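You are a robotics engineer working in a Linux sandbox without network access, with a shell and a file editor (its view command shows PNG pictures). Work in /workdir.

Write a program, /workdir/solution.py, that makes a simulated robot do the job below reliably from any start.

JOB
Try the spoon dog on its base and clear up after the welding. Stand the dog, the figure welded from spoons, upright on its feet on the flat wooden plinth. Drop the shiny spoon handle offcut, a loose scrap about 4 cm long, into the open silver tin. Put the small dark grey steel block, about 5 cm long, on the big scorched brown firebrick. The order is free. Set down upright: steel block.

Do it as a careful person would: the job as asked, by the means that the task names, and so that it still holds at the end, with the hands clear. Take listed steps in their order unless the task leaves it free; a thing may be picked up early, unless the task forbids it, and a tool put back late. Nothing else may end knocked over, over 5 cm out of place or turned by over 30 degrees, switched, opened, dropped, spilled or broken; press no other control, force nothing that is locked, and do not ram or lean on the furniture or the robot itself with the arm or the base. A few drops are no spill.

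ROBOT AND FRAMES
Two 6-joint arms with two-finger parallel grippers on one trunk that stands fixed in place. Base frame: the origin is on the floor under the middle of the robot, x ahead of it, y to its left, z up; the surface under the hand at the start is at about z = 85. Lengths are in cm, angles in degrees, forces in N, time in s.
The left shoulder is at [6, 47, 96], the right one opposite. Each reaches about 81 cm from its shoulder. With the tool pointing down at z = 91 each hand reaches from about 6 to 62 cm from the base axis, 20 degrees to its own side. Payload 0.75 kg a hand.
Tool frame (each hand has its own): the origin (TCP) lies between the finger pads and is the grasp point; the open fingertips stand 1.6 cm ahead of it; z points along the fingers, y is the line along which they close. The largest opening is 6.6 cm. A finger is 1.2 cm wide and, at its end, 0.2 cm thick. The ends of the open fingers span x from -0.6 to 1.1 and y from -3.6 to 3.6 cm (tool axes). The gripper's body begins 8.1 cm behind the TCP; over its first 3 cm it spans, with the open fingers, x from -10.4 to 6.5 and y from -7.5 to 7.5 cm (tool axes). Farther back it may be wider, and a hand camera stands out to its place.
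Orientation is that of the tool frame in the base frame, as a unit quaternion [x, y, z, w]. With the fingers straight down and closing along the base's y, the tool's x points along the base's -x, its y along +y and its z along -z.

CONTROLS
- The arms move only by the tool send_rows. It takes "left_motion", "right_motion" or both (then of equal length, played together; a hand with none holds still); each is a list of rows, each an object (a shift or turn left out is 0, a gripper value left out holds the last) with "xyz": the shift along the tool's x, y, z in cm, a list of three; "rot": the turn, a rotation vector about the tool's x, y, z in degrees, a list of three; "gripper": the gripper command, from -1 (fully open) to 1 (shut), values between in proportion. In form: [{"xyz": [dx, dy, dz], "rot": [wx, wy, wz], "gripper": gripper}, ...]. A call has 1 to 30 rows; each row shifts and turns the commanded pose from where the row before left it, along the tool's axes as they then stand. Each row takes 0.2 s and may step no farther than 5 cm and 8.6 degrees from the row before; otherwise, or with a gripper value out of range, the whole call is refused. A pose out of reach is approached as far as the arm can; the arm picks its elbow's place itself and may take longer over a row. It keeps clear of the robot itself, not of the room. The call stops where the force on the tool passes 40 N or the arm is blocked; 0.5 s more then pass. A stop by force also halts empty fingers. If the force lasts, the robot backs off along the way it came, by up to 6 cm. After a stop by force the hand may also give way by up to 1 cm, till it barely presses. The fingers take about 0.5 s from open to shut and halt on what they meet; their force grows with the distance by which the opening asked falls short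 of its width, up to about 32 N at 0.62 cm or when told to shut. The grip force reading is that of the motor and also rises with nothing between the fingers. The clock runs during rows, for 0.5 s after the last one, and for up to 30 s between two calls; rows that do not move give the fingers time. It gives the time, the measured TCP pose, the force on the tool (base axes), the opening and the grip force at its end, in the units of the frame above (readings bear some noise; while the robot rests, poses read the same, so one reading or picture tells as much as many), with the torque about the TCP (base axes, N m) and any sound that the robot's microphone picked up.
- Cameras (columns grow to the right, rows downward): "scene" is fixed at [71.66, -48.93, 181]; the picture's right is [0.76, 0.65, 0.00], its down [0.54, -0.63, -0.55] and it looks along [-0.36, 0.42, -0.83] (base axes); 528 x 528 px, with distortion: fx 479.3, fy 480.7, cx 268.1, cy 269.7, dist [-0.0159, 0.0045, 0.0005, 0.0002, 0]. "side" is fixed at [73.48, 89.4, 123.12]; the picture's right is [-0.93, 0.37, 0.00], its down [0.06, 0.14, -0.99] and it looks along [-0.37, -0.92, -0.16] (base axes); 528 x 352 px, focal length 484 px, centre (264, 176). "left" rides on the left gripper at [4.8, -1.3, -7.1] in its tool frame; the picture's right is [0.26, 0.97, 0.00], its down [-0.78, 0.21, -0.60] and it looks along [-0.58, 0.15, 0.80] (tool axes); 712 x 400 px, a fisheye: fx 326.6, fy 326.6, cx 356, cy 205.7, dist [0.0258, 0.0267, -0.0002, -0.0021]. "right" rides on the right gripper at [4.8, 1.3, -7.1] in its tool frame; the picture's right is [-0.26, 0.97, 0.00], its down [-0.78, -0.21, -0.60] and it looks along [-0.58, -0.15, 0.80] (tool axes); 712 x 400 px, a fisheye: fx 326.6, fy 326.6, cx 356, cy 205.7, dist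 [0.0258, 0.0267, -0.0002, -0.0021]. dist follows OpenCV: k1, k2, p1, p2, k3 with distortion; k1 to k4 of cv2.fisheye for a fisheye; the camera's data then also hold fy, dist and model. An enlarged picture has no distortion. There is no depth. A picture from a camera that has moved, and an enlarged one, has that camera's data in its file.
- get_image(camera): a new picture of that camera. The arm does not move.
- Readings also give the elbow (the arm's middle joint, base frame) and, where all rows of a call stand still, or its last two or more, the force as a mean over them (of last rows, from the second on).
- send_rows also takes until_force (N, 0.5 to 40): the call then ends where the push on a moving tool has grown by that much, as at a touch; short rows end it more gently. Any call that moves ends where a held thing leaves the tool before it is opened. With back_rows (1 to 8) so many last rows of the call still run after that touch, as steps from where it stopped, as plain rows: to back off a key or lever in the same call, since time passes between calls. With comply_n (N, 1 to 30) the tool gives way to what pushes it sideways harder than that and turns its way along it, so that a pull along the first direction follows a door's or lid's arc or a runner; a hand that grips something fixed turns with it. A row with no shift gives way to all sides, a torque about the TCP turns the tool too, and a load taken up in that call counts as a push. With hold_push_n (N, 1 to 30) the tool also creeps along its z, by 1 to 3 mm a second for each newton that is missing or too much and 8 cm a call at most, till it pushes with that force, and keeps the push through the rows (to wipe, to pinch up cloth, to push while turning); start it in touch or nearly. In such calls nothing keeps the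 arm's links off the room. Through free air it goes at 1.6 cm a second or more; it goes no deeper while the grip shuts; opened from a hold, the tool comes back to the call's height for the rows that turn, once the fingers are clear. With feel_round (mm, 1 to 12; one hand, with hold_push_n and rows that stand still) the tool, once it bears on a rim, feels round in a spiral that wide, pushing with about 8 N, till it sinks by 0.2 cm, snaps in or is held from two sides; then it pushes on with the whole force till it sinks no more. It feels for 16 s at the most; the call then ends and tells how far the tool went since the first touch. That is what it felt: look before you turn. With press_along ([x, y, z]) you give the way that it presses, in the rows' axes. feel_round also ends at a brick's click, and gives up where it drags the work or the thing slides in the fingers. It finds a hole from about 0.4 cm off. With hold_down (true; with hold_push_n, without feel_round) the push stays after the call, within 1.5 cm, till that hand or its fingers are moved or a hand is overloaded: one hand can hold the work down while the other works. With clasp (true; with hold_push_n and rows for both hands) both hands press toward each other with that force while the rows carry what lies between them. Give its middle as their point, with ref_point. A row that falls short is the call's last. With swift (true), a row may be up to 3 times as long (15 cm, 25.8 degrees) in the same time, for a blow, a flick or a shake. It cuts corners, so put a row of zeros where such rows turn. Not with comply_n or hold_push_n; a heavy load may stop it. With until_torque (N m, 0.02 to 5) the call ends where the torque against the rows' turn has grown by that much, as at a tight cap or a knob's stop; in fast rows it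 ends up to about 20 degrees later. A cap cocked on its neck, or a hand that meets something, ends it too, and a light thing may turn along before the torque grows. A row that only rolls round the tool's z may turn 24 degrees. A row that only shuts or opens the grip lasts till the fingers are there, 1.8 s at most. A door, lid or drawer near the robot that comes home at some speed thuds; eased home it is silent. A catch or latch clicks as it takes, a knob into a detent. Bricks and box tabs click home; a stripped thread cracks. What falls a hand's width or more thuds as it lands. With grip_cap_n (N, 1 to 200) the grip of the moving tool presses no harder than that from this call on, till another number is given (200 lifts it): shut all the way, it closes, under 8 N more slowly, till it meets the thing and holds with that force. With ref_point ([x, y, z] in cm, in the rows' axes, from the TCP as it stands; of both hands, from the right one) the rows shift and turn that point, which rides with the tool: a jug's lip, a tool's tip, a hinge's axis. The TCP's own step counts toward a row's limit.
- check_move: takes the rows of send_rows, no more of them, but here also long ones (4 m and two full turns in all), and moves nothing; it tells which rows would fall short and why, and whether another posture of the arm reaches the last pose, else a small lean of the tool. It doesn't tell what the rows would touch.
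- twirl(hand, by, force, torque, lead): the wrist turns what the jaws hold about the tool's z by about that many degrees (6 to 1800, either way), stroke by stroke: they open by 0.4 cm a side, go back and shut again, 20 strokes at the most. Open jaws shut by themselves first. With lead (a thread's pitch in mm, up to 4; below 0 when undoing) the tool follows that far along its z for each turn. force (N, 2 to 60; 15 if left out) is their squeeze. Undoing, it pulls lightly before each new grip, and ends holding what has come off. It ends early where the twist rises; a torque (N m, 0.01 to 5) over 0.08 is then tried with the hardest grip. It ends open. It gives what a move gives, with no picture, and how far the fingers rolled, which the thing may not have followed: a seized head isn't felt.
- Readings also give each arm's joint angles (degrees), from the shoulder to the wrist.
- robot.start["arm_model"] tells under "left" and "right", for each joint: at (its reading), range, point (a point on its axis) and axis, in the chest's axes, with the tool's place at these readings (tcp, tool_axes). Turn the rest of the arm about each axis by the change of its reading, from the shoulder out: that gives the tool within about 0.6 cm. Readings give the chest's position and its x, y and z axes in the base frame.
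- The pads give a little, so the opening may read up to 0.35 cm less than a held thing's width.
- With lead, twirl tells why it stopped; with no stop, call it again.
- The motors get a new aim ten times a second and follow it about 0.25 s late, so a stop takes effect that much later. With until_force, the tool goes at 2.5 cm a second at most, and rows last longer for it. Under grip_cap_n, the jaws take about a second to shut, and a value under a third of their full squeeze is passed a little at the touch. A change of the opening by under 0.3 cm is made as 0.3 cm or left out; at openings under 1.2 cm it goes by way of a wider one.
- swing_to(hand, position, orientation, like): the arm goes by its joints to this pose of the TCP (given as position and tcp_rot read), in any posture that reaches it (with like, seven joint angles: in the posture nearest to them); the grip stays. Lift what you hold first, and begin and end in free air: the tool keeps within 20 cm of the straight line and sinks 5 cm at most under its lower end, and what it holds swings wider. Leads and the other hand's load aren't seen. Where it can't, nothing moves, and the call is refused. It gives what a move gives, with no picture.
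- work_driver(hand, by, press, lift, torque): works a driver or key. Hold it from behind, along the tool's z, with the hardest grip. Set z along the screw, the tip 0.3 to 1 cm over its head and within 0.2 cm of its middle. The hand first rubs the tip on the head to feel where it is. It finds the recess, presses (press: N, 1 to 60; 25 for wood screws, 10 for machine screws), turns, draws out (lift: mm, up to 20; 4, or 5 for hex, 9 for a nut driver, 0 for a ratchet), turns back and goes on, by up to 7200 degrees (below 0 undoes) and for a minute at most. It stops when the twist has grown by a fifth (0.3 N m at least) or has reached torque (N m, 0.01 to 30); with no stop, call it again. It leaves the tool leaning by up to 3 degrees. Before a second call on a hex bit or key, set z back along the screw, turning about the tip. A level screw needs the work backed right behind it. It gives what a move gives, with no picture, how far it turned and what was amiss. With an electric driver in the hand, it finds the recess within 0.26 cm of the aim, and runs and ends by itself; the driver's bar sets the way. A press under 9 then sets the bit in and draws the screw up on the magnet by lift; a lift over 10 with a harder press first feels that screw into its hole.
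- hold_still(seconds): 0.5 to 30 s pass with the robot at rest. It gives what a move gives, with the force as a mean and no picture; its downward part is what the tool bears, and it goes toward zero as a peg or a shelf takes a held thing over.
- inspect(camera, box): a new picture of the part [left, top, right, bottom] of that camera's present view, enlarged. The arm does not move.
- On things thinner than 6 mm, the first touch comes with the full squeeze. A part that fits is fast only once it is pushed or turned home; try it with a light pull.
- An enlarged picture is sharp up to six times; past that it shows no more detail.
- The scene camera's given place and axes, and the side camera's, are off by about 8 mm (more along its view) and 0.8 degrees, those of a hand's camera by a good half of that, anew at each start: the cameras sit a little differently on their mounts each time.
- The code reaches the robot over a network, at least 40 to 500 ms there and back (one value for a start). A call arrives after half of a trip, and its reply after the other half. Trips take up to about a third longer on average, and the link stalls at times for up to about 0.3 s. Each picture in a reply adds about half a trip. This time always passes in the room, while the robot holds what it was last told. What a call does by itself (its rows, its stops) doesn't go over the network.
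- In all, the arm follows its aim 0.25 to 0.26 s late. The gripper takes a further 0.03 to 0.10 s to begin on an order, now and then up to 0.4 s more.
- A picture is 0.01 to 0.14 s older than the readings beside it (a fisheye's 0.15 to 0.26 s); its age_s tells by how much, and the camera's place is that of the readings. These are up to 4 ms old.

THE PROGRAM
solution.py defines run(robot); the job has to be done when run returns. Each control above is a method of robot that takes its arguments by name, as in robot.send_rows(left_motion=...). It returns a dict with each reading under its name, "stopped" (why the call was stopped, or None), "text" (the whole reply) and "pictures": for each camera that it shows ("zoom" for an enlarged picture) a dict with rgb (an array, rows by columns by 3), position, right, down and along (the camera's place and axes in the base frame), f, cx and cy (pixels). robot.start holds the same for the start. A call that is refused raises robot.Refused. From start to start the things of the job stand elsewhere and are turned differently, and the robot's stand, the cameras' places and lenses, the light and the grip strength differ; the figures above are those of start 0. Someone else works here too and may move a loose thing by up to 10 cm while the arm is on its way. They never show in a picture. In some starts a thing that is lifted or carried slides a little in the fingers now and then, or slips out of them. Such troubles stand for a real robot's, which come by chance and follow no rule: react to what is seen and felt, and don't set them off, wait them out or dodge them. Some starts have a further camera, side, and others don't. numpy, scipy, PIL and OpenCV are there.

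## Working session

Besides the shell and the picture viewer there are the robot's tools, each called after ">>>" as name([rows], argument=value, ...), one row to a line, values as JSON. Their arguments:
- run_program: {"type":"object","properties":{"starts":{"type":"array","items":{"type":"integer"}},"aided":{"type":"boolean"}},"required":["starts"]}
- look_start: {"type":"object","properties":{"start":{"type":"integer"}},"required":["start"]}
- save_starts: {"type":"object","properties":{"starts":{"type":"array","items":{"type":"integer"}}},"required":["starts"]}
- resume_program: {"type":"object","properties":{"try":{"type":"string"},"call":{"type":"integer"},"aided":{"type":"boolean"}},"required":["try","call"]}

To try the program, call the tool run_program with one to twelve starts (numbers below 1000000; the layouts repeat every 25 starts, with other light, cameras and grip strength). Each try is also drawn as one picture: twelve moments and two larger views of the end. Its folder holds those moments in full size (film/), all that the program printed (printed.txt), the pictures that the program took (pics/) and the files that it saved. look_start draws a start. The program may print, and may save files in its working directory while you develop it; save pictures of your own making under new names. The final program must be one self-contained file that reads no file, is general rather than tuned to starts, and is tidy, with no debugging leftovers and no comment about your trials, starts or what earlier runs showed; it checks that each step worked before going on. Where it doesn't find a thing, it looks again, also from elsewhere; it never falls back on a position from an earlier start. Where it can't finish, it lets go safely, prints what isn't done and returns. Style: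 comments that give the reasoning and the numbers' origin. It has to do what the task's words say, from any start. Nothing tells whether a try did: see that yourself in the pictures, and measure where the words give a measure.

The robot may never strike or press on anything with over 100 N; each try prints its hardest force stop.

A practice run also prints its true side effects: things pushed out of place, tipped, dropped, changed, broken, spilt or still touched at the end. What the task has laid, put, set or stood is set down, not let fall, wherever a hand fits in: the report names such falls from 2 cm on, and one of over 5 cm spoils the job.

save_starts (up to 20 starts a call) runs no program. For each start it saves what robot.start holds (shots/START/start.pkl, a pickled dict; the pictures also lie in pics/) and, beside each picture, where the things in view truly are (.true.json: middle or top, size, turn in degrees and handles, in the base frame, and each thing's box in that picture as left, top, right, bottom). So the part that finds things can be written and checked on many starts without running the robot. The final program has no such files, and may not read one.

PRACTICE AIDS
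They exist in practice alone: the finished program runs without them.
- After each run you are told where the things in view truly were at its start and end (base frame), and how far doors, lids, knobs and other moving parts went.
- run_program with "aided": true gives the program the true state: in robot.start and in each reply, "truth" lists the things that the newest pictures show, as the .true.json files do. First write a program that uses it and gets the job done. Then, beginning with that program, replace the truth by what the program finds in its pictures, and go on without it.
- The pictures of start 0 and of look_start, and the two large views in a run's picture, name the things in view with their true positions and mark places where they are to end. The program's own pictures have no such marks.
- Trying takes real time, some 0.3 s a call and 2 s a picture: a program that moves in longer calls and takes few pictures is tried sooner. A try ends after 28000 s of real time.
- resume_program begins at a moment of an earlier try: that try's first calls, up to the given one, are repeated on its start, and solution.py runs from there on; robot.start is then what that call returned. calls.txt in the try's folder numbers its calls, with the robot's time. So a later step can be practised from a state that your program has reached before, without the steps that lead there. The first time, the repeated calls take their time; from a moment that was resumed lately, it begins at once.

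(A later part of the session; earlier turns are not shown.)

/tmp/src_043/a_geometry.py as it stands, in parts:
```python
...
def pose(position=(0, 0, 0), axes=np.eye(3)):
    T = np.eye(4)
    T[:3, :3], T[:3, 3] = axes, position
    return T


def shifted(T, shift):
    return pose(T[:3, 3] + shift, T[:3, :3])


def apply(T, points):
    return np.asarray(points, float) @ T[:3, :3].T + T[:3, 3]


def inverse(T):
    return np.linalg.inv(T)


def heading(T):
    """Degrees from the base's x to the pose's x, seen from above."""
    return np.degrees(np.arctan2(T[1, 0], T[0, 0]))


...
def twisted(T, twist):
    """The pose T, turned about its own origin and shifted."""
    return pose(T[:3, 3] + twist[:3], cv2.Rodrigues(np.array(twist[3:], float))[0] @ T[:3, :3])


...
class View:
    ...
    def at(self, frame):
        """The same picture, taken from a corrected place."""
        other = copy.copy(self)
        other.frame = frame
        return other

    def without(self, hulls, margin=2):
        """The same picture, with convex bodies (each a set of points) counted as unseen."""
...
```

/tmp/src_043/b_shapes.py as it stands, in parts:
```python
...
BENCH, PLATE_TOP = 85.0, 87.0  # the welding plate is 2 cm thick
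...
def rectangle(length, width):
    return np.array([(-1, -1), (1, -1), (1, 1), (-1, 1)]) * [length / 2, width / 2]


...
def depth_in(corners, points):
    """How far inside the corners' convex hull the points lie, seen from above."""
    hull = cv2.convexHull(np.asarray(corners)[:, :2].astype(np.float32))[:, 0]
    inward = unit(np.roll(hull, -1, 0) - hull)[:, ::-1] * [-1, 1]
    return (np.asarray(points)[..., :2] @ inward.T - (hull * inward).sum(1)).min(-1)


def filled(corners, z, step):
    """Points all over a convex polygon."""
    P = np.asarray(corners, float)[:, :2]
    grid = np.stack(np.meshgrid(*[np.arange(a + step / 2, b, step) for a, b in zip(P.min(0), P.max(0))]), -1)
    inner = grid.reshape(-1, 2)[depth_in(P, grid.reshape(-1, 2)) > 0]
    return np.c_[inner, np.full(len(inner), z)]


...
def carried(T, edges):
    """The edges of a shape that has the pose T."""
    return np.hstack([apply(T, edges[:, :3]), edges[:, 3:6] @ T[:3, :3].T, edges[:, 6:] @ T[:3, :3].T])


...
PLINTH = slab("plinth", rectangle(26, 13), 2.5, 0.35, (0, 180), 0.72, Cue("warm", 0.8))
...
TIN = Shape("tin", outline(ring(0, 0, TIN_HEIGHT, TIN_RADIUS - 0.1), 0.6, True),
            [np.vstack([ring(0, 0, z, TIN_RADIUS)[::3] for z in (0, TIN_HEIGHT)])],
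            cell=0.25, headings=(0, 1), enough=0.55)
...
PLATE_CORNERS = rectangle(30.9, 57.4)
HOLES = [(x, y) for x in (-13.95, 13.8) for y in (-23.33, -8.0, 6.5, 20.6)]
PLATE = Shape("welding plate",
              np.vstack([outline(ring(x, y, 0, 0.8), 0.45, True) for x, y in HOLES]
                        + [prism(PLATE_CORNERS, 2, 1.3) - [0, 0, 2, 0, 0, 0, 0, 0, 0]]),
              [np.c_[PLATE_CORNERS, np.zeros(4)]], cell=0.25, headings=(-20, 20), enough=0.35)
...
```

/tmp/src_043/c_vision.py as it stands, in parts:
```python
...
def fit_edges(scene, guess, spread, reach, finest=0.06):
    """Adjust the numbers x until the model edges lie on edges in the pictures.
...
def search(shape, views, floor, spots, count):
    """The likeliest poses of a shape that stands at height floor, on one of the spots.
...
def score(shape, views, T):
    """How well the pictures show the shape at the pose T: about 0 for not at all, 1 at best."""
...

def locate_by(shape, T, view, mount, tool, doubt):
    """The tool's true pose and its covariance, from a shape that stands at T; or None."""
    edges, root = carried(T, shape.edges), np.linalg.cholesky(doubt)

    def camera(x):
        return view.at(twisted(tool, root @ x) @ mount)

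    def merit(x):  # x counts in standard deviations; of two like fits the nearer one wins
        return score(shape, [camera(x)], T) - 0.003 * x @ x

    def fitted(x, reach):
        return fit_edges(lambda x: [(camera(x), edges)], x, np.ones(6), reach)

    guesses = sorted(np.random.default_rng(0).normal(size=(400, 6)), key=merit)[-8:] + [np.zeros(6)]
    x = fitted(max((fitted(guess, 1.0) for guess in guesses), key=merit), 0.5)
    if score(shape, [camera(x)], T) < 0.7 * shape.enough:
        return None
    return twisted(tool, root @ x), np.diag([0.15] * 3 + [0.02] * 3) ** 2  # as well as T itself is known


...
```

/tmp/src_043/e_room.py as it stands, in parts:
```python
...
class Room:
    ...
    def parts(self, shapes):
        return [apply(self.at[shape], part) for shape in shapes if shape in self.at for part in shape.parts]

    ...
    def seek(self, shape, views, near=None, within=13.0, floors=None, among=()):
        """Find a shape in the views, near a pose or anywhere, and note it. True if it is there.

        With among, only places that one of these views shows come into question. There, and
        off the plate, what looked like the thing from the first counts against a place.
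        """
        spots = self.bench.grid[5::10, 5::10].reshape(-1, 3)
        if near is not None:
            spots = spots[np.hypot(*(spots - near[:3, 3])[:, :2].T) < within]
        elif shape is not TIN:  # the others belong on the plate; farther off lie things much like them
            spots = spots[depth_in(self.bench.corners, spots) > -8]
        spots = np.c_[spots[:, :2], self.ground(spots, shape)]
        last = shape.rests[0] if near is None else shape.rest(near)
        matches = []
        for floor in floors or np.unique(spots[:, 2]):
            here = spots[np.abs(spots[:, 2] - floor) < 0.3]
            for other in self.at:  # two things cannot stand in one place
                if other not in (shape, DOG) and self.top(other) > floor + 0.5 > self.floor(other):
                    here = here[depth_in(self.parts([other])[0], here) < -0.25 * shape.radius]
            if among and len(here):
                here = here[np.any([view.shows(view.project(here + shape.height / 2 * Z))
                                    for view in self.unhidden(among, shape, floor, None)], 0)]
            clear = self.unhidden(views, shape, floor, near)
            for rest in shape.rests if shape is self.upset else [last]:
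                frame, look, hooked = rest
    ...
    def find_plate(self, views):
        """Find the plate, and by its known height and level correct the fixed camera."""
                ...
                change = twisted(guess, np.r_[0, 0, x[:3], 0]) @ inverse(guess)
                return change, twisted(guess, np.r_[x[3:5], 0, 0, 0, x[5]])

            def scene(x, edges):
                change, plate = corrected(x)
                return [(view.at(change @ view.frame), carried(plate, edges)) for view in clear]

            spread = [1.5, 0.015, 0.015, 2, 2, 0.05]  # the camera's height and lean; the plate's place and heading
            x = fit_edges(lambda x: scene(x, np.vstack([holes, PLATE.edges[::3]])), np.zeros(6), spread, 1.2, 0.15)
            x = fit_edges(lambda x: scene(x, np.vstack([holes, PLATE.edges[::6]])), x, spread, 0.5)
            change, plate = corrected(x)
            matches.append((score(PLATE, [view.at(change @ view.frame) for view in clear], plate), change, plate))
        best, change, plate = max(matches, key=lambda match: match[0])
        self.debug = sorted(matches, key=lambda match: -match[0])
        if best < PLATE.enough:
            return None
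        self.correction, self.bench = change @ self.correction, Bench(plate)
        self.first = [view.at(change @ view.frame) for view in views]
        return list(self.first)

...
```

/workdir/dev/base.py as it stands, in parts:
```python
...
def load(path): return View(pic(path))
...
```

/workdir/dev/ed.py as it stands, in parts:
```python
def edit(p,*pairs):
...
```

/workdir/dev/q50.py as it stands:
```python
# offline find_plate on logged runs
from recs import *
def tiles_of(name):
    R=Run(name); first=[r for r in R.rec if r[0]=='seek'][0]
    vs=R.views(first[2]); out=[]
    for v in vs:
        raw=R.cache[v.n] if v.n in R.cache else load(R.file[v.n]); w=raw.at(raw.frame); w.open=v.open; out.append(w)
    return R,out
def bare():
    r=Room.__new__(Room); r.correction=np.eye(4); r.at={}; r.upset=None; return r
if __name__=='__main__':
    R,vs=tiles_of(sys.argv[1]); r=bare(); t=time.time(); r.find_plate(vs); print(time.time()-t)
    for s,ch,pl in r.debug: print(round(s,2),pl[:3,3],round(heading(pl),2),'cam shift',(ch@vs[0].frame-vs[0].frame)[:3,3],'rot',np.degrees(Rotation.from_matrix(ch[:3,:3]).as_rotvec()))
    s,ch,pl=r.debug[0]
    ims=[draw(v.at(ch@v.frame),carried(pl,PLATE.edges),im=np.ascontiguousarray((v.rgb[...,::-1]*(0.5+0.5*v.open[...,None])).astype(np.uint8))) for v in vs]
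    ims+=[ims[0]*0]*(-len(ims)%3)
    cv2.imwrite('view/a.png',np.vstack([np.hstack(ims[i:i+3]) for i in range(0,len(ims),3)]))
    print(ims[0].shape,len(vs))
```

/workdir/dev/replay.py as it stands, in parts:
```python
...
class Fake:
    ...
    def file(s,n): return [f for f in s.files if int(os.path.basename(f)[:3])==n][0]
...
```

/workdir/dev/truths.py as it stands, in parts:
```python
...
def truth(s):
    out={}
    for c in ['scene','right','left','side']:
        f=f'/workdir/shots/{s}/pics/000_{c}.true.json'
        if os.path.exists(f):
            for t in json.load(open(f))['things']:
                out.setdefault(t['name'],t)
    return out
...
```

View /workdir/view/a.png

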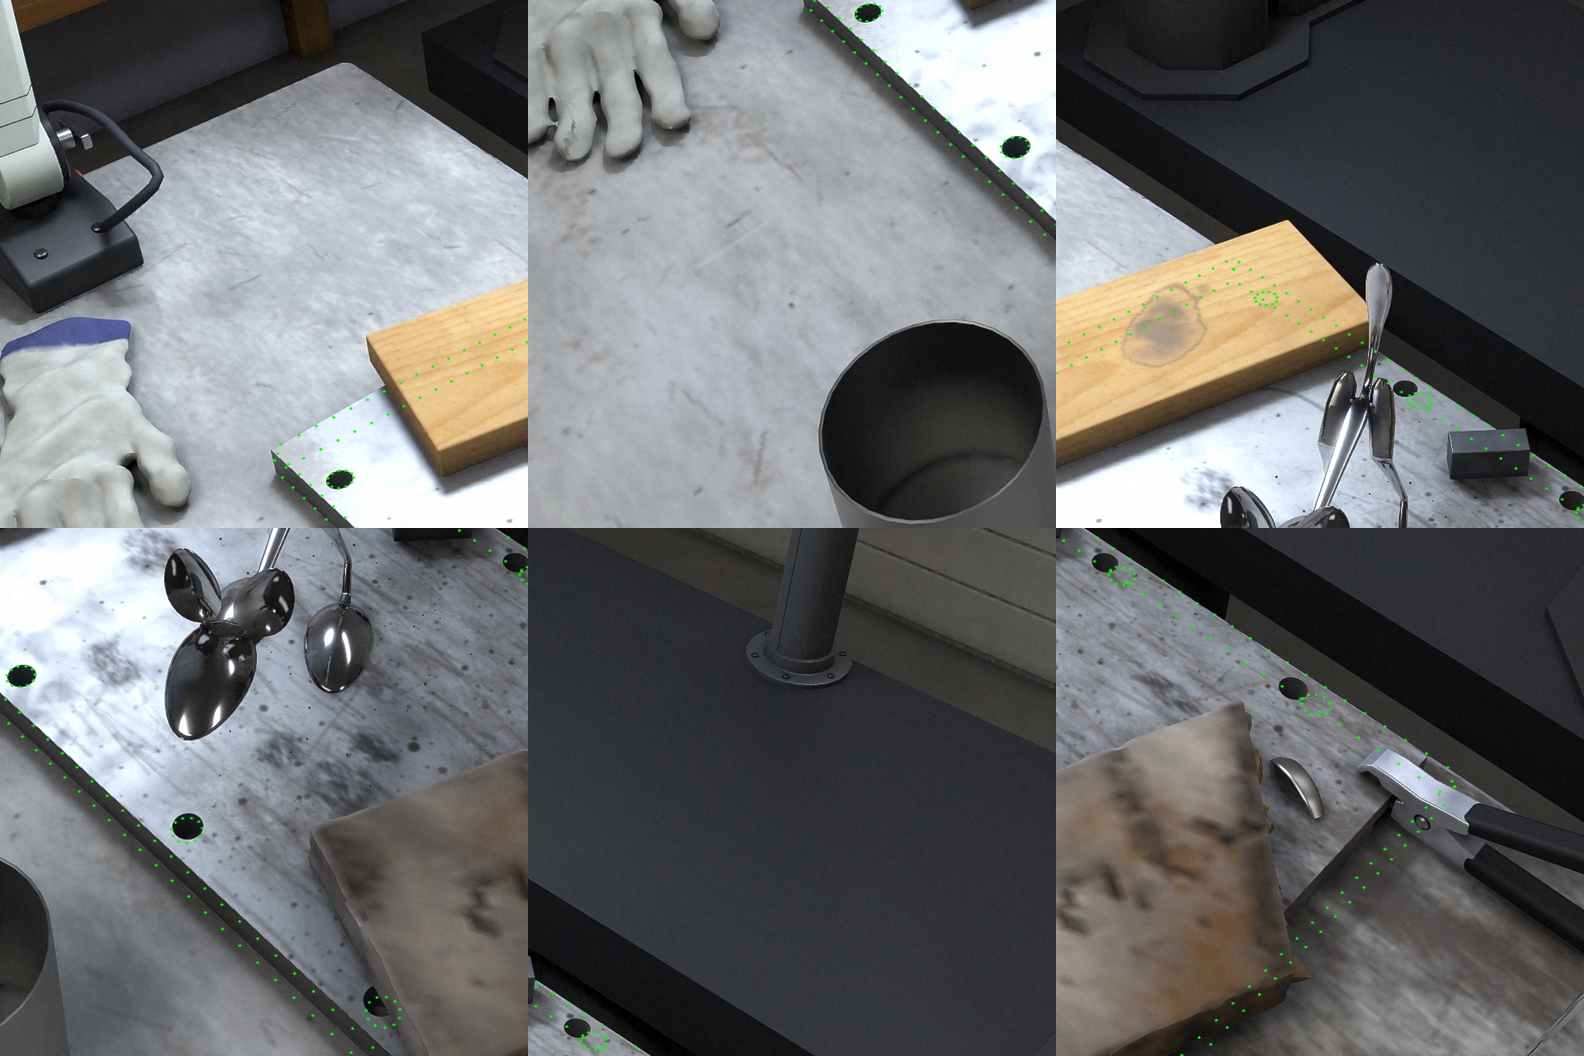

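```bash
cd /workdir && cat > dev/q51.py <<'EOF'
from q50 import *
seen={}
for d in sorted(os.listdir('runs')):
    if os.path.exists(f'runs/{d}/rec.pkl'):
        try:
            rec=pickle.load(open(f'runs/{d}/rec.pkl','rb'))
            if rec and rec[0][0]=='plate' and rec[0][1] is not None and any(r[0]=='seek' for r in rec): seen[d.split('start')[1]]=d
        except Exception as e: print(d,e)
names=list(seen.values()); print(len(names))
os.makedirs('/tmp/tiles',exist_ok=True)
ok=[]
for n in names:
    try:
        R,vs=tiles_of(n)
        pickle.dump(([ (R.file[v0[0]], np.packbits(v.open), v.open.shape) for v0,v in zip([r for r in R.rec if r[0]=='seek'][0][2],vs)]),open(f'/tmp/tiles/{n}.pkl','wb')); ok.append(n)
    except Exception as e: print(n,repr(e))
print(len(ok),ok)
EOF
python3 -u dev/q51.py 2>&1 | tail -12; ls runs | wc -l; ls runs/032_start1000/pics | head -12
```

```text
63
037_start1004 KeyError(9)
62 ['029_start0', '023_start4', '029_start1', '029_start13', '028_start7', '029_start8', '025_start9', '025_start11', '025_start14', '025_start17', '025_start2', '025_start21', '025_start3', '025_start6', '026_start104', '026_start105', '026_start110', '027_start112', '026_start113', '026_start115', '026_start116', '026_start118', '027_start119', '026_start120', '026_start122', '026_start123', '027_start101', '027_start103', '027_start108', '027_start124', '029_start15', '030_start202', '030_start203', '030_start204', '030_start206', '030_start209', '031_start210', '031_start211', '030_start214', '031_start215', '031_start217', '031_start218', '031_start219', '031_start221', '031_start222', '033_start1009', '038_start225', '038_start233', '038_start234', '038_start237', '038_start241', '038_start243', '043_start244', '038_start248', '043_start226', '039_start227',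 '039_start228', '039_start229', '043_start230', '043_start231', '043_start236', '043_start239']
147
000_left.json
000_left.png
000_right.json
000_right.png
000_scene.json
000_scene.png
000_side.json
000_side.png
004_zoom.json
004_zoom.png
005_zoom.json
005_zoom.png
```

```bash
cd /workdir && sed -n 1,157p src/a_geometry.py | sed -n 60,157p; cat > dev/q52.py <<'EOF'
from q50 import *
def sets():
    for f in sorted(glob.glob('/tmp/tiles/*.pkl')):
        vs=[]
        for path,bits,shape in pickle.load(open(f,'rb')):
            v=load(path); v.open=np.unpackbits(bits)[:shape[0]*shape[1]].reshape(shape); vs.append(v)
        yield os.path.basename(f)[:-4],vs
    for d in sorted(glob.glob('/workdir/runs/032_start*')):
        fs=sorted(glob.glob(d+'/pics/0*.png')); fs=[f[:-4] for f in fs if not os.path.basename(f).startswith('000')]
        vs=[]
        for f in fs:
            if 'zoom' not in f: break
            vs.append(load(f))
        yield os.path.basename(d),vs
if __name__=='__main__':
  for n,vs in sets():
    r=bare(); t=time.time(); r.find_plate(vs)
    s,ch,pl=r.debug[0]
    print(n,len(vs),[round(float(m[0]),2) for m in r.debug],pl[:2,3],round(heading(pl),1),'cam',(ch@vs[0].frame-vs[0].frame)[:3,3].round(1),'rot',np.degrees(Rotation.from_matrix(ch[:3,:3]).as_rotvec())[:2].round(1),round(time.time()-t,1),flush=True)
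EOF
python3 -u dev/q52.py > /tmp/plate_before.txt 2>&1; sort -t'[' -k2 /tmp/plate_before.txt | cut -c1-150
```

```text
def lean(T):
    """Degrees by which the pose's z is off the vertical."""
    return np.degrees(np.arccos(min(T[2, 2], 1)))


def twisted(T, twist):
    """The pose T, turned about its own origin and shifted."""
    return pose(T[:3, 3] + twist[:3], cv2.Rodrigues(np.array(twist[3:], float))[0] @ T[:3, :3])


def twist_between(A, B):
    """The twist that takes pose A to pose B."""
    return np.r_[B[:3, 3] - A[:3, 3], Rotation.from_matrix(B[:3, :3] @ A[:3, :3].T).as_rotvec()]


def apart(A, B):
    """Distance (cm) and angle (degrees) between two poses."""
    twist = twist_between(A, B)
    return np.linalg.norm(twist[:3]), np.degrees(np.linalg.norm(twist[3:]))


def line(A, B, step=1.0, degrees=3.0):
    """Poses along the straight way from A (left out) to B."""
    distance, angle = apart(A, B)
    count = int(max(1, np.ceil(distance / step), np.ceil(angle / degrees)))
    twist = twist_between(A, B)
    return [twisted(A, twist * (k + 1) / count) for k in range(count)]


class View:
    """A picture and its camera; frame is the camera's pose (right, down, along)."""

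    def __init__(self, picture):
        self.rgb = np.ascontiguousarray(picture["rgb"])
        u, _, vt = np.linalg.svd(np.column_stack([picture[k] for k in ("right", "down", "along")]))
        self.frame = pose(picture["position"], u @ vt)
        self.focal = np.array([picture["f"], picture.get("fy", picture["f"])], float)
        self.centre = np.array([picture["cx"], picture["cy"]], float)
        self.lens = picture.get("model")
        self.dist = np.array(picture.get("dist", np.zeros(5)), float)
        # The tone has two channels, brightness and warmth (red over blue). In logarithms a
        # contrast is the same in light and in shade; the 30 keeps the grain of the blacks
        # from counting. Warmth is faint and grainy, so it is doubled and smoothed more.
        logs = np.log(self.rgb.astype(np.float32) + 30)
        self.tone = np.dstack([cv2.GaussianBlur(logs.mean(2), (0, 0), 0.7),
                               cv2.GaussianBlur(2 * (logs[..., 0] - logs[..., 2]), (0, 0), 1.3)])
        self.open = np.ones(self.rgb.shape[:2], np.uint8)  # 0 where the robot hides the room
        self.shrunk = {}

    @property
    def eye(self):
        return self.frame[:3, 3]

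    def at(self, frame):
        """The same picture, taken from a corrected place."""
        other = copy.copy(self)
        other.frame = frame
        return other

    def without(self, hulls, margin=2):
        """The same picture, with convex bodies (each a set of points) counted as unseen."""
        other = copy.copy(self)
        hidden = np.zeros_like(self.open)
        for points in hulls:
            cv2.fillConvexPoly(hidden, cv2.convexHull(self.project(points).astype(np.int32)), 1)
        other.open = self.open & (1 - cv2.dilate(hidden, np.ones((2 * margin + 1,) * 2)))
        return other

    def project(self, points):
        q = (np.asarray(points, float) - self.eye) @ self.frame[:3, :3]
        k = self.dist  # OpenCV's lens models, held in check far outside the picture
        if self.lens == "fisheye":
            r = np.hypot(q[..., 0], q[..., 1]) + 1e-9
            angle = np.arctan2(r, q[..., 2])
            a2 = np.minimum(angle, 1.5) ** 2
            xy = q[..., :2] * (angle * (1 + a2 * (k[0] + a2 * (k[1] + a2 * (k[2] + a2 * k[3])))) / r)[..., None]
        else:
            xy = q[..., :2] / np.maximum(q[..., 2:], 1e-3)
            if self.lens == "radial":
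                x, y = xy[..., 0], xy[..., 1]
                r2 = np.minimum(x * x + y * y, 1.5)
                gain = 1 + r2 * (k[0] + r2 * (k[1] + r2 * k[4]))
                xy = np.stack([x * gain + 2 * k[2] * x * y + k[3] * (r2 + 2 * x * x),
                               y * gain + 2 * k[3] * x * y + k[2] * (r2 + 2 * y * y)], -1)
        return (xy * self.focal + self.centre).clip(-1e4, 1e4)

    def sample(self, image, uv):
        """Values of a picture-sized array at the pixels uv (0 outside the picture)."""
        flat = uv.reshape(-1, uv.shape[-2], 2).astype(np.float32)
        values = cv2.remap(image, flat[..., 0], flat[..., 1], cv2.INTER_LINEAR)
        return values.reshape(uv.shape[:-1] + image.shape[2:])

    def shows(self, uv):
        """Whether the pixels lie in the picture, off its blurred border, and are not hidden."""
        height, width = self.open.shape
        within = (uv > 4).all(-1) & (uv[..., 0] < width - 5) & (uv[..., 1] < height - 5)
        return within & (self.sample(self.open, uv) > 0)
043_start239 6 [0.5, 0.49, 0.35, 0.33] [45.68 12.84] -1.8 cam [ 3.5  2.8 -3.7] rot [-2.2  2.7] 1.0
032_start1008 5 [0.57, 0.36, 0.35, 0.34] [37.97 -4.47] -0.5 cam [-0.3  0.9 -0. ] rot [-0.7 -0.2] 0.9
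029_start1 5 [0.59, 0.39, 0.36, 0.3] [42.23  9.79] 0.9 cam [ 0.7 -0.5 -0.6] rot [0.4 0.5] 1.0
027_start112 5 [0.6, 0.44, 0.41, 0.39] [ 37.51 -16.32] -0.8 cam [-0.6 -0.2  0.1] rot [ 0.2 -0.4] 1.0
029_start0 6 [0.61, 0.34, 0.33, 0.27] [ 37.91 -17.  ] 0.1 cam [-1.3 -0.6 -1.1] rot [ 0.4 -0.8] 1.1
032_start1000 8 [0.61, 0.36, 0.35, 0.35] [ 38.91 -14.55] 0.2 cam [0.1 0.4 0. ] rot [-0.3  0.1] 1.2
032_start1007 7 [0.62, 0.35, 0.33, 0.28] [44.23  3.87] 0.3 cam [0.3 0.8 1.2] rot [-0.5  0.2] 1.1
026_start120 4 [0.64, 0.39, 0.27, 0.23] [38.31  3.98] -0.3 cam [-0.4 -0.1  0.3] rot [ 0.1 -0.3] 0.9
025_start9 7 [0.64, 0.4, 0.36, 0.28] [38.35 11.94] 0.2 cam [0.  1.6 0.3] rot [-1.  0.] 1.3
043_start230 5 [0.64, 0.45, 0.37, 0.33] [38.24  0.91] -1.0 cam [0.6 0.6 0. ] rot [-0.4  0.4] 0.8
039_start227 6 [0.64, 0.52, 0.42, 0.24] [38.77  4.86] -0.1 cam [-0.4  0.  -1.1] rot [-0.  -0.3] 1.2
027_start124 5 [0.64, 0.62, 0.43, 0.43] [39.29  0.52] 0.2 cam [ 0.   0.5 -1.2] rot [-0.5  0. ] 1.0
030_start203 5 [0.64, 0.64, 0.44, 0.41] [ 39.48 -15.26] -0.2 cam [-0.  -0.6 -0. ] rot [ 0.4 -0. ] 1.0
027_start119 7 [0.65, 0.34, 0.32, 0.32] [ 40.03 -14.81] -0.5 cam [-0.5  0.2 -0.8] rot [-0.2 -0.3] 1.2
043_start236 7 [0.65, 0.35, 0.34, 0.32] [37.81 14.93] -0.5 cam [-1.3  0.2  0.5] rot [-0.1 -0.8] 1.0
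027_start108 6 [0.65, 0.37, 0.33, 0.33] [37.87 -5.91] 0.3 cam [-1.2  0.4 -0.6] rot [-0.2 -0.6] 1.1
038_start225 5 [0.65, 0.39, 0.38, 0.34] [ 39.2  -17.12] 0.5 cam [ 0.1 -0.1  0.1] rot [0.1 0.1] 1.0
027_start103 5 [0.65, 0.41, 0.34, 0.23] [ 40.22 -13.51] 0.3 cam [ 1.4  0.5 -1.2] rot [-0.2  0.6] 1.0
027_start101 6 [0.65, 0.46, 0.45, 0.36] [44.32  9.8 ] -0.4 cam [-0.1  0.8 -0.9] rot [-0.4 -0. ] 1.2
023_start4 5 [0.66, 0.37, 0.35, 0.34] [38.1  10.11] -0.1 cam [-1.4  0.2  0.7] rot [-0.1 -0.8] 1.0
032_start1005 6 [0.66, 0.39, 0.36, 0.31] [38.15 -1.28] 0.9 cam [-0.5 -0.2 -0.9] rot [ 0.1 -0.3] 0.9
026_start113 5 [0.66, 0.44, 0.4, 0.29] [ 37.37 -14.97] -0.2 cam [-0.6  1.4  0.7] rot [-0.9 -0.4] 1.0
025_start6 5 [0.67, 0.36, 0.28, 0.25] [37.93  4.36] -0.0 cam [-0.9 -0.3 -0.4] rot [ 0.3 -0.7] 1.0
025_start2 6 [0.67, 0.4, 0.36, 0.29] [38.74  4.11] 0.1 cam [-1.  -0.3 -0.1] rot [ 0.1 -0.5] 1.1
030_start202 5 [0.67, 0.66, 0.48, 0.43] [38.34  6.44] -0.2 cam [ 0.3  0.2 -0.8] rot [-0.2  0.3] 1.0
032_start1002 8 [0.68, 0.38, 0.35, 0.33] [39.29  4.99] 0.3 cam [ 0.1  0.4 -0.3] rot [-0.3  0.1] 1.2
032_start1001 7 [0.68, 0.46, 0.44, 0.33] [42.68 11.02] -0.5 cam [-1.5  0.3 -0. ] rot [-0.2 -0.9] 1.1
030_start204 5 [0.68, 0.68, 0.5, 0.33] [38.46 10.25] 0.0 cam [-0.5  1.  -0.5] rot [-0.7 -0.3] 1.0
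029_start15 6 [0.69, 0.3, 0.27, 0.23] [39.19  5.58] -0.7 cam [-0.8  0.5 -0.2] rot [-0.3 -0.5] 1.1
039_start229 6 [0.69, 0.36, 0.32, 0.24] [37.02 10.01] 0.0 cam [-1.   0.1  0.1] rot [-0.  -0.7] 1.2
026_start105 6 [0.69, 0.39, 0.38, 0.32] [38.41 -0.3 ] -0.6 cam [-0.2 -0.1  0.3] rot [ 0.1 -0.2] 1.2
038_start241 7 [0.69, 0.39, 0.38, 0.3] [ 38.15 -16.43] 0.5 cam [-0.9 -0.2  0.6] rot [ 0.1 -0.6] 1.3
030_start206 6 [0.69, 0.44, 0.42, 0.38] [37.81  4.69] -0.4 cam [-1.2  0.2  0.1] rot [-0.1 -0.6] 1.2
030_start214 7 [0.69, 0.47, 0.41, 0.39] [42.67  9.79] -0.2 cam [-1.   0.4  0. ] rot [-0.3 -0.7] 1.2
043_start226 6 [0.69, 0.52, 0.45, 0.4] [43.24  8.91] -0.2 cam [-0.4 -0.4  0.3] rot [ 0.3 -0.2] 0.9
031_start215 5 [0.7, 0.4, 0.37, 0.35] [38.48  4.8 ] -0.5 cam [ 0.5 -0.   0.8] rot [0.  0.4] 1.0
026_start118 6 [0.7, 0.42, 0.42, 0.39] [38.25  9.84] -0.1 cam [-0.6  0.5 -0.2] rot [-0.3 -0.4] 1.1
031_start211 6 [0.7, 0.45, 0.45, 0.26] [36.49 15.4 ] 0.2 cam [-1.9 -0.5  1.7] rot [ 0.3 -1.1] 1.2
032_start1009 5 [0.71, 0.32, 0.3, 0.25] [37.76 10.89] 0.4 cam [ 0.3 -0.3 -1.4] rot [0.2 0.2] 0.9
033_start1009 5 [0.71, 0.32, 0.3, 0.25] [37.76 10.89] 0.4 cam [ 0.3 -0.3 -1.4] rot [0.2 0.2] 1.0
038_start243 5 [0.71, 0.43, 0.41, 0.29] [40.64  9.57] 0.6 cam [ 0.6 -0.5 -1.2] rot [0.4 0.5] 1.0
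038_start233 5 [0.71, 0.46, 0.38, 0.38] [38.85 -5.54] -0.0 cam [-1.4 -0.2  0.5] rot [ 0.1 -0.8] 1.0
032_start1006 5 [0.71, 0.47, 0.4, 0.3] [39.63  4.81] -0.3 cam [ 0.6 -0.  -0.6] rot [0.  0.4] 0.9
025_start21 6 [0.72, 0.44, 0.39, 0.27] [ 39.42 -15.88] -0.5 cam [ 0.4 -0.7  0.2] rot [0.5 0.3] 1.2
026_start115 6 [0.73, 0.47, 0.38, 0.3] [39.38  4.23] 0.1 cam [0.4 0.3 0.4] rot [-0.2  0.3] 1.2
031_start221 5 [0.73, 0.51, 0.45, 0.45] [ 38.44 -13.87] -0.5 cam [-0.6 -0.  -0.3] rot [ 0.  -0.5] 1.0
032_start1011 5 [0.73, 0.73, 0.4, 0.38] [38.11 15.22] 0.8 cam [-0.6  1.7  0.4] rot [-0.8 -0.3] 0.8
032_start1003 6 [0.74, 0.47, 0.42, 0.29] [ 38.23 -13.55] -0.9 cam [-0.3 -0.2  0.2] rot [ 0.2 -0.2] 1.0
038_start237 6 [0.74, 0.47, 0.42, 0.29] [ 40.11 -15.04] 0.8 cam [-0.2  1.3 -0.2] rot [-0.9 -0.1] 1.2
043_start231 5 [0.74, 0.52, 0.35, 0.3] [37.63  5.73] -0.5 cam [-0.1  0.6 -0.7] rot [-0.5 -0.1] 0.8
031_start217 6 [0.74, 0.52, 0.46, 0.44] [ 45.25 -21.3 ] -0.2 cam [ 0.7 -1.5  0.5] rot [0.9 0.4] 1.1
026_start116 5 [0.74, 0.74, 0.42, 0.21] [ 37.51 -15.7 ] -0.1 cam [-1.4 -0.1 -0.5] rot [ 0.1 -1.2] 1.0
029_start13 5 [0.74, 0.74, 0.48, 0.47] [ 37.39 -15.05] -0.3 cam [-0.5  0.   0.6] rot [-0.  -0.4] 1.0
026_start123 6 [0.75, 0.49, 0.42, 0.24] [38.7   5.05] -0.2 cam [-0.1 -0.3  0.5] rot [ 0.2 -0.1] 1.2
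029_start8 6 [0.75, 0.52, 0.41, 0.41] [37.53 -6.96] -0.6 cam [-1.2 -1.2  2.5] rot [ 0.8 -0.8] 1.2
028_start7 6 [0.77, 0.32, 0.32, 0.21] [43.44  4.17] -0.2 cam [-1.1 -0.4 -1. ] rot [ 0.3 -0.7] 1.1
031_start218 6 [0.77, 0.43, 0.28, 0.23] [38.51 11.83] -0.6 cam [-1.4  0.1  1.3] rot [-0.1 -0.8] 1.1
026_start122 6 [0.77, 0.49, 0.32, 0.31] [36.44 12.69] 0.2 cam [-0.9 -1.   1.1] rot [ 0.7 -0.6] 1.1
025_start17 6 [0.77, 0.49, 0.49, 0.36] [ 45.68 -20.97] -0.5 cam [ 1.1 -1.1 -0.8] rot [0.7 0.7] 1.1
039_start228 6 [0.77, 0.58, 0.45, 0.37] [ 38.61 -16.05] 0.6 cam [-0.7 -0.4 -0.4] rot [ 0.3 -0.5] 1.2
026_start104 6 [0.78, 0.42, 0.29, 0.25] [41.14 11.49] -0.6 cam [1.5 0.5 0.9] rot [-0.3  0.8] 1.2
032_start1004 6 [0.78, 0.46, 0.4, 0.3] [39.46 11.25] -0.3 cam [ 0.5  1.1 -0.9] rot [-0.7  0.3] 1.0
031_start210 6 [0.78, 0.51, 0.46, 0.42] [38.89 13.82] 0.6 cam [-0.2  0.4  1.9] rot [-0.2 -0.1] 1.1
032_start1010 6 [0.78, 0.52, 0.52, 0.47] [36.22 15.61] -0.6 cam [-1.5  0.2  1.6] rot [-0.2 -1. ] 0.9
031_start222 6 [0.79, 0.49, 0.39, 0.34] [37.97 14.3 ] 1.1 cam [-1.3 -0.   0.7] rot [ 0.  -0.8] 1.1
025_start11 6 [0.79, 0.51, 0.44, 0.38] [39.14 15.61] 0.1 cam [0.1 0.1 1.2] rot [-0.   0.1] 1.1
030_start209 6 [0.79, 0.55, 0.43, 0.4] [39.8  10.39] -1.1 cam [-1.2 -1.7 -0.3] rot [ 0.8 -0.6] 1.1
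026_start110 6 [0.79, 0.56, 0.47, 0.35] [39.6  16.03] -0.5 cam [-0.1 -0.  -0.2] rot [ 0.  -0.1] 1.1
025_start3 6 [0.81, 0.54, 0.43, 0.3] [ 39.36 -16.95] 0.2 cam [-0.6 -0.6  0.6] rot [ 0.4 -0.4] 1.1
038_start248 6 [0.81, 0.55, 0.42, 0.38] [39.33  6.05] -0.3 cam [ 0.4 -0.1  0.5] rot [0.1 0.2] 1.2
043_start244 6 [0.81, 0.58, 0.49, 0.48] [ 38.2  -14.47] -0.4 cam [-1.2  0.5  0.1] rot [-0.3 -0.7] 0.9
025_start14 6 [0.82, 0.58, 0.39, 0.28] [43.72  8.56] 0.6 cam [ 0.  -0.   1.7] rot [0. 0.] 1.2
031_start219 6 [0.82, 0.59, 0.45, 0.38] [ 38.61 -16.25] 0.2 cam [-0.2 -0.4  0.8] rot [ 0.3 -0.1] 1.1
038_start234 6 [0.83, 0.56, 0.47, 0.41] [38.64 10.05] -0.4 cam [-1.1 -0.3 -0.2] rot [ 0.2 -0.7] 1.2
```

```bash
cd /workdir && cat > dev/q53.py <<'EOF'
from q52 import *
R,views=tiles_of('043_start239')
anywhere = filled(rectangle(45, 120) + [42, 0], PLATE_TOP, 1.0)
plinth = search(PLINTH, views, PLATE_TOP, anywhere, 1)[0]
clear = [view.without([apply(plinth, PLINTH.parts[0])]) for view in views]
spots = anywhere[depth_in(PLATE_CORNERS + plinth[:2, 3], anywhere) > 1.5]
holes = PLATE.edges[np.hypot(*(np.abs(PLATE.edges[:, None, :2] - HOLES)).T).min(0) < 0.9]
print(plinth[:3,3],heading(plinth))
for guess in search(PLATE, clear, PLATE_TOP, spots, 4):
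    print('guess',guess[:2,3],round(heading(guess),2),round(score(PLATE,clear,guess),2))
    def corrected(x):
        change = twisted(guess, np.r_[0, 0, x[:3], 0]) @ inverse(guess)
        return change, twisted(guess, np.r_[x[3:5], 0, 0, 0, x[5]])
    def scene(x, edges):
        change, plate = corrected(x)
        return [(view.at(change @ view.frame), carried(plate, edges)) for view in clear]
    spread = [1.5, 0.015, 0.015, 2, 2, 0.05]
    for x0 in [np.zeros(6)]+[np.array([h,0,0,0,dy,0.]) for h in(-2,0,2) for dy in (-1,1)]:
        x = fit_edges(lambda x: scene(x, np.vstack([holes, PLATE.edges[::3]])), x0, spread, 1.2, 0.15)
        x = fit_edges(lambda x: scene(x, np.vstack([holes, PLATE.edges[::6]])), x, spread, 0.5)
        change, plate = corrected(x)
        print('  ',x0[[0,4]],round(score(PLATE, [view.at(change @ view.frame) for view in clear], plate),2),plate[:2,3],round(heading(plate),1),x[0].round(1),np.degrees(x[1:3]))
print([t for t in truth(14) if 'plate' in t['name']] if isinstance(truth(14),list) else truth(14).get('welding plate'))
EOF
python3 -u dev/q53.py
```

```text
[41.2  -8.55 87.  ] 165.56691779181102
guess [46.25 11.5 ] -0.66 0.35
   [0. 0.] 0.49 [46.59 12.26] -0.9 -0.4 [-1.65  1.34]
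   [-2. -1.] 0.41 [46.77 12.16] 0.1 -3.1 [0.42 0.84]
   [-2.  1.] 0.57 [45.6  12.81] -1.3 -0.7 [-2.73 -1.07]
   [ 0. -1.] 0.34 [45.4   9.74] -0.5 1.9 [-0.63 -1.07]
   [0. 1.] 0.8 [44.41 10.88] -0.4 2.4 [-0.46  0.39]
   [ 2. -1.] 0.21 [45.31  9.79] -0.3 2.6 [-0.03  1.16]
   [2. 1.] 0.29 [44.61 10.97] 0.2 4.1 [ 1.08 -0.27]
guess [46.  13.5] -1.54 0.35
   [0. 0.] 0.5 [45.68 12.84] -1.8 0.3 [-2.19  2.71]
   [-2. -1.] 0.56 [45.8  13.18] -1.4 -1.1 [-2.98 -0.68]
   [-2.  1.] 0.53 [46.24 14.04] -1.6 -2.0 [-3.43  0.04]
   [ 0. -1.] 0.8 [44.41 10.88] -0.4 2.4 [-0.46  0.39]
   [0. 1.] 0.44 [45.78 12.9 ] -2.0 0.3 [-1.86  2.03]
   [ 2. -1.] 0.39 [45.9  13.05] -1.1 0.9 [-1.9   0.09]
   [2. 1.] 0.4 [45.63 14.41] -0.4 1.4 [-0.63 -1.06]
guess [46.25  9.  ] -0.66 0.31
   [0. 0.] 0.35 [45.54  9.87] -0.3 1.6 [-0.29 -0.79]
   [-2. -1.] 0.36 [46.42  7.59] -0.4 -2.4 [-0.17  0.46]
   [-2.  1.] 0.38 [46.69 11.52] -0.6 -2.9 [-0.81  0.71]
   [ 0. -1.] 0.38 [45.86  7.82] -0.2 0.9 [-0.27 -0.42]
   [0. 1.] 0.31 [45.7  10.36] 0.3 1.1 [ 0.89 -0.91]
   [ 2. -1.] 0.3 [45.58  8.93] -0.0 1.7 [0.43 0.25]
   [2. 1.] 0.5 [46.54 12.22] -0.9 -0.3 [-1.51  1.27]
guess [46.5  16.25] -0.66 0.36
   [0. 0.] 0.33 [46.78 16.45] -0.2 -1.3 [ 0.08 -0.15]
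   [-2. -1.] 0.53 [46.27 14.11] -1.5 -2.2 [-3.36  0.1 ]
   [-2.  1.] 0.4 [48.21 18.63] -0.0 -4.6 [0.3  0.36]
   [ 0. -1.] 0.4 [45.88 13.08] -0.8 0.8 [-1.52  0.15]
   [0. 1.] 0.41 [46.44 17.88] 0.1 -0.2 [0.89 0.74]
   [ 2. -1.] 0.15 [47.23 15.71] -3.1 0.5 [-0.32 -0.38]
   [2. 1.] 0.14 [46.41 17.62] -1.6 1.5 [0.59 0.17]
{'name': 'welding plate', 'centre': [43.8, 9.7, 86.0], 'size': [57.4, 30.9, 2.0], 'yaw': -90.0, 'tilt': 0, 'foot_top_z': [85.0, 87.0], 'box': [199, 246, 455, 360]}
```

```bash
cd /workdir && cat dev/ed.py && python3 - <<'EOF'
import sys; sys.path.insert(0,'dev')
from ed import edit
edit('src/e_room.py',
('''        matches = []
        for guess in search(PLATE, clear, PLATE_TOP, spots, 4):
            def corrected(x):
''','''        # A camera that sits 2 cm higher or lower than it is said to sees the plate 1.2 cm shorter or longer.
        guesses = [(rise, shifted(T, rise * Z)) for rise in (0, -2, 2)
                   for T in search(PLATE, clear, PLATE_TOP - rise, spots, 4)]
        matches = []
        for rise, guess in guesses:
            def corrected(x):
'''),
('''            x = fit_edges(lambda x: scene(x, np.vstack([holes, PLATE.edges[::3]])), np.zeros(6), spread, 1.2, 0.15)
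''','''            x = np.r_[rise, np.zeros(5)]
            x = fit_edges(lambda x: scene(x, np.vstack([holes, PLATE.edges[::3]])), x, spread, 1.2, 0.15)
'''))
EOF
cat > dev/q54.py <<'EOF'
# plate fit under extra camera error: old vs new
from q52 import *
import re
old={}; exec(compile(open('/tmp/src_043/e_room.py').read(),'old','exec'),dict(globals()),old)
old_find=old['Room'].find_plate
dice=np.random.default_rng(int(sys.argv[1])); k=float(sys.argv[2]); part=int(sys.argv[3])
for i,(n,vs) in enumerate(sets()):
    if i%2!=part: continue
    tw=k*np.r_[dice.normal(0,.6,3)+dice.normal(0,1)*vs[0].frame[:3,2],dice.normal(0,np.radians(.5),3)]
    ch=twisted(vs[0].frame,tw)@inverse(vs[0].frame); vs=[v.at(ch@v.frame) for v in vs]
    r=bare(); old_find(r,vs); a=r.debug[0][0]
    r=bare(); t=time.time(); r.find_plate(vs); b=r.debug[0][0]
    ref=float(re.search(n+r' \d \[([\d.]+)',open('/tmp/plate_before.txt').read()).group(1))
    print(n,'ref',ref,'old',round(a,2),'new',round(b,2),'n good',sum(m[0]>b-.03 for m in r.debug),round(time.time()-t,1),'OLD BAD'*(a<max(ref,b)-.06),'NEW BAD'*(b<max(ref,a)-.06),flush=True)
EOF
(OMP_NUM_THREADS=1 python3 -u dev/q54.py 1 1 0 > /tmp/a0.txt 2>&1 &  OMP_NUM_THREADS=1 python3 -u dev/q54.py 2 1 1 > /tmp/a1.txt 2>&1; wait); cat /tmp/a0.txt /tmp/a1.txt | grep -c ref; grep -h "BAD\|239\|Error" /tmp/a0.txt /tmp/a1.txt; tail -3 /tmp/a0.txt
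```

```text
def edit(p,*pairs):
    p='/workdir/'+p; s=open(p).read()
    for a,b in pairs:
        if isinstance(a,tuple):
            i=s.index(a[0]); j=s.index(a[1],i) if a[1] else len(s); s=s[:i]+b+s[j:]
        else:
            assert s.count(a)==1,(p,a,s.count(a)); s=s.replace(a,b)
    open(p,'w').write(s)
2
    print(n,'ref',ref,'old',round(a,2),'new',round(b,2),'n good',sum(m[0]>b-.03 for m in r.debug),round(time.time()-t,1),'OLD BAD'*(a<max(ref,b)-.06),'NEW BAD'*(b<max(ref,a)-.06),flush=True)
TypeError: can't multiply sequence by non-int of type 'numpy.bool'
    print(n,'ref',ref,'old',round(a,2),'new',round(b,2),'n good',sum(m[0]>b-.03 for m in r.debug),round(time.time()-t,1),'OLD BAD'*(a<max(ref,b)-.06),'NEW BAD'*(b<max(ref,a)-.06),flush=True)
TypeError: can't multiply sequence by non-int of type 'numpy.bool'
    print(n,'ref',ref,'old',round(a,2),'new',round(b,2),'n good',sum(m[0]>b-.03 for m in r.debug),round(time.time()-t,1),'OLD BAD'*(a<max(ref,b)-.06),'NEW BAD'*(b<max(ref,a)-.06),flush=True)
                                                                                                                         ~~~~~~~~~^^~~~~~~~~~~~~~~~~~
TypeError: can't multiply sequence by non-int of type 'numpy.bool'
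```

```bash
cd /workdir && sed -i "s/'OLD BAD'\*(a<max(ref,b)-.06),'NEW BAD'\*(b<max(ref,a)-.06)/'OLD BAD'*int(a<max(ref,b)-.06),'NEW BAD'*int(b<max(ref,a)-.06)/" dev/q54.py && (OMP_NUM_THREADS=1 python3 -u dev/q54.py 1 1 0 > /tmp/a0.txt 2>&1 &  OMP_NUM_THREADS=1 python3 -u dev/q54.py 2 1 1 > /tmp/a1.txt 2>&1; wait); cat /tmp/a0.txt /tmp/a1.txt | grep -c ref; grep -h "BAD\|239\|Error" /tmp/a0.txt /tmp/a1.txt; tail -3 /tmp/a0.txt; cat /tmp/a0.txt /tmp/a1.txt | awk '{print $10}' | sort | uniq -c
```

```text
74
026_start105 ref 0.69 old 0.61 new 0.68 n good 1 2.2 OLD BAD 
029_start8 ref 0.75 old 0.39 new 0.75 n good 1 4.4 OLD BAD 
031_start219 ref 0.82 old 0.42 new 0.82 n good 1 2.8 OLD BAD 
043_start239 ref 0.5 old 0.49 new 0.8 n good 1 2.2 OLD BAD 
031_start215 ref 0.7 old 0.46 new 0.7 n good 1 2.4 OLD BAD 
032_start1006 ref 0.71 old 0.71 new 0.71 n good 3 2.5  
032_start1008 ref 0.57 old 0.56 new 0.56 n good 3 2.5  
032_start1010 ref 0.78 old 0.78 new 0.78 n good 3 2.5  
      5 1
     26 2
     38 3
      4 4
      1 5
```

```bash
cd /workdir && (OMP_NUM_THREADS=1 python3 -u dev/q54.py 3 1.4 0 > /tmp/a0.txt 2>&1 &  OMP_NUM_THREADS=1 python3 -u dev/q54.py 4 1.4 1 > /tmp/a1.txt 2>&1; wait); cat /tmp/a0.txt /tmp/a1.txt | grep -c ref; grep -h "BAD\|Error" /tmp/a0.txt /tmp/a1.txt
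```

```text
74
026_start105 ref 0.69 old 0.45 new 0.69 n good 1 2.9 OLD BAD 
026_start123 ref 0.75 old 0.56 new 0.56 n good 1 2.1 OLD BAD NEW BAD
025_start21 ref 0.72 old 0.44 new 0.71 n good 1 2.9 OLD BAD 
038_start233 ref 0.71 old 0.39 new 0.5 n good 1 2.3 OLD BAD NEW BAD
039_start227 ref 0.64 old 0.42 new 0.64 n good 1 2.7 OLD BAD 
```

```bash
cd /workdir && cat > dev/q55.py <<'EOF'
from q52 import *
for seed,part,names in ((3,0,('026_start123','038_start233')),(4,1,('026_start123','038_start233'))):
  dice=np.random.default_rng(seed); k=1.4
  for i,(n,vs) in enumerate(sets()):
    if i%2!=part: continue
    tw=k*np.r_[dice.normal(0,.6,3)+dice.normal(0,1)*vs[0].frame[:3,2],dice.normal(0,np.radians(.5),3)]
    if n not in names: continue
    ch=twisted(vs[0].frame,tw)@inverse(vs[0].frame); vs=[v.at(ch@v.frame) for v in vs]
    print(n,tw[:3],np.degrees(tw[3:]))
    r=bare(); out=r.find_plate(vs)
    print([round(float(m[0]),2) for m in r.debug])
    r=bare(); out=r.find_plate(out)
    print([round(float(m[0]),2) for m in r.debug])
EOF
python3 -u dev/q55.py
```

```text
026_start123 [-0.13 -1.82 -1.39] [ 0.81 -1.51 -0.35]
[0.56, 0.38, 0.35, 0.34, 0.34, 0.32, 0.28, 0.27, 0.27, 0.26, 0.26, 0.18]
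[0.75, 0.75, 0.43, 0.43, 0.36, 0.32, 0.27, 0.27, 0.26, 0.25, 0.25, 0.24]
038_start233 [-1.69 -0.45 -1.88] [ 0.15 -2.08 -0.31]
[0.5, 0.41, 0.39, 0.39, 0.39, 0.37, 0.35, 0.34, 0.33, 0.31, 0.31, 0.23]
[0.71, 0.51, 0.51, 0.44, 0.43, 0.39, 0.37, 0.36, 0.33, 0.33, 0.32, 0.19]
```

```bash
cd /workdir && python3 - <<'EOF'
import sys; sys.path.insert(0,'dev')
from ed import edit
edit('src/e_room.py',
(('''        anywhere = filled(rectangle(45, 120)''','''        if best < PLATE.enough:'''),
'''        best, change, plate = fit_plate(views)
        # A camera that is far off may leave the fit halfway; from there a second one gets home.
        better, more, other = fit_plate([view.at(change @ view.frame) for view in views])
        self.debug = [(best, change, plate), (better, more @ change, other)]
        if better > best + 0.03:
            best, change, plate = better, more @ change, other
'''),
('''        elif shape is not TIN:  # the others belong on the plate; farther off lie things much like them
            spots = spots[depth_in(self.bench.corners, spots) > -8]
''','''        elif shape is not TIN:  # the others belong on the plate; beside it lie things much like the small ones
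            spots = spots[depth_in(self.bench.corners, spots) > (0 if shape.small else -8)]
'''))
edit('src/c_vision.py',
('''def locate_by(''','''def fit_plate(views):
    """The plate's best score, the change of the camera's pose that it takes, and the plate's pose."""
    anywhere = filled(rectangle(45, 120) + [42, 0], PLATE_TOP, 1.0)
    plinth = search(PLINTH, views, PLATE_TOP, anywhere, 1)[0]
    clear = [view.without([apply(plinth, PLINTH.parts[0])]) for view in views]
    # The holes repeat along the plate; that it carries the plinth tells which is which.
    spots = anywhere[depth_in(PLATE_CORNERS + plinth[:2, 3], anywhere) > 1.5]
    holes = PLATE.edges[np.hypot(*(np.abs(PLATE.edges[:, None, :2] - HOLES)).T).min(0) < 0.9]
    # A camera that sits 2 cm higher or lower than it is said to sees the plate 1.2 cm shorter or longer.
    guesses = [(rise, shifted(T, rise * Z)) for rise in (0, -2, 2)
               for T in search(PLATE, clear, PLATE_TOP - rise, spots, 4)]
    matches = []
    for rise, guess in guesses:
        def corrected(x):
            change = twisted(guess, np.r_[0, 0, x[:3], 0]) @ inverse(guess)
            return change, twisted(guess, np.r_[x[3:5], 0, 0, 0, x[5]])

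        def scene(x, edges):
            change, plate = corrected(x)
            return [(view.at(change @ view.frame), carried(plate, edges)) for view in clear]

        spread = [1.5, 0.015, 0.015, 2, 2, 0.05]  # the camera's height and lean; the plate's place and heading
        x = np.r_[rise, np.zeros(5)]
        x = fit_edges(lambda x: scene(x, np.vstack([holes, PLATE.edges[::3]])), x, spread, 1.2, 0.15)
        x = fit_edges(lambda x: scene(x, np.vstack([holes, PLATE.edges[::6]])), x, spread, 0.5)
        change, plate = corrected(x)
        matches.append((score(PLATE, [view.at(change @ view.frame) for view in clear], plate), change, plate))
    return max(matches, key=lambda match: match[0])


def locate_by('''))
EOF
sed -i 's/b=r.debug\[0\]\[0\]/b=max(m[0] for m in r.debug)/' dev/q54.py
grep -h "PLAN" runs/0{25,26,27,30,31,38,39,43}_*/out.txt | sed 's/^\[[0-9]*\] PLAN //' | awk '{for(i=1;i<=NF;i++) if($i=="cost") print $1, int($(i+1)/2)*2, $(i+2)}' | sort -k1,1 -k3,3 -k2,2n | uniq -c; grep "PLAN\|TROUBLE\|ORDER" runs/043_start244/out.txt | head -20; cat dev/p9.py
```

```text
      2 offcut 16 RELAY
      3 offcut 18 RELAY
      4 offcut 2 last
     16 offcut 4 last
     26 offcut 6 last
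      8 offcut 8 last
      6 offcut 10 last
      7 offcut 12 last
      1 offcut 14 last
      1 offcut 16 last
      1 offcut 18 last
      1 spoon 2 RELAY
      2 spoon 4 RELAY
      1 spoon 6 RELAY
     42 spoon 0 last
     25 spoon 2 last
     14 spoon 4 last
      1 spoon 6 last
     31 steel 0 last
     47 steel 2 last
      4 steel 4 last
      1 steel 6 last
[13] ORDER ['offcut', 'spoon dog', 'steel block']
[13] PLAN offcut right az180 roll-30 tilt30 cost 18.8 last [ 71.38 -20.49 100.56]
[26] TROUBLE the fingers closed past the offcut
[28] PLAN offcut right az-155 roll-15 tilt15 cost 16.9 last [ 71.38 -20.49 100.56]
[35] TROUBLE the offcut is not where it should be
[51] PLAN offcut right dir105 camhead dip11 cost 11.6 last [ 71.39 -20.48 100.55]
[80] PLAN spoon dog right dir-65 camhead dip3 cost 2.1 last [ 33.24 -30.17  99.29]
[109] PLAN steel block left az180 roll0 tilt30 cost 2.7 last [43.36  8.3  92.28]
[126] TROUBLE the steel block is not where it should be
[137] PLAN steel block left az-0 roll0 tilt-15 cost 2.4 last [43.21  8.82 92.06]
[162] PLAN spoon dog right dir-60 camhead dip3 cost 1.0 last [ 33.21 -30.23  99.3 ]
[192] PLAN spoon dog right dir-60 camhead dip3 cost 0.8 last [ 33.21 -30.23  99.3 ]
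[220] PLAN spoon dog right dir-60 camhead dip3 cost 0.8 last [ 33.21 -30.23  99.3 ]
# dog-only plans (block in place / block gone)
from p1 import *
for n in map(int,sys.argv[1:]):
    s=''
    for gone in (0,1):
        room=R(n); t0=time.time()
        if gone: room.at.pop(BLOCK); room.at.pop(OFFCUT)
        c,legs=Planner(room,DOG).plan()
        s+=f'{c:4.1f} '+' + '.join(l.arm.side[0]+describe(l.hold)[3:7]+describe(l.hold)[11]+('*' if l.hold.cost>=2.5 else '') for l in legs or [])+f' {time.time()-t0:.0f}s | '
    print(f'{n:2}',s,flush=True)
```

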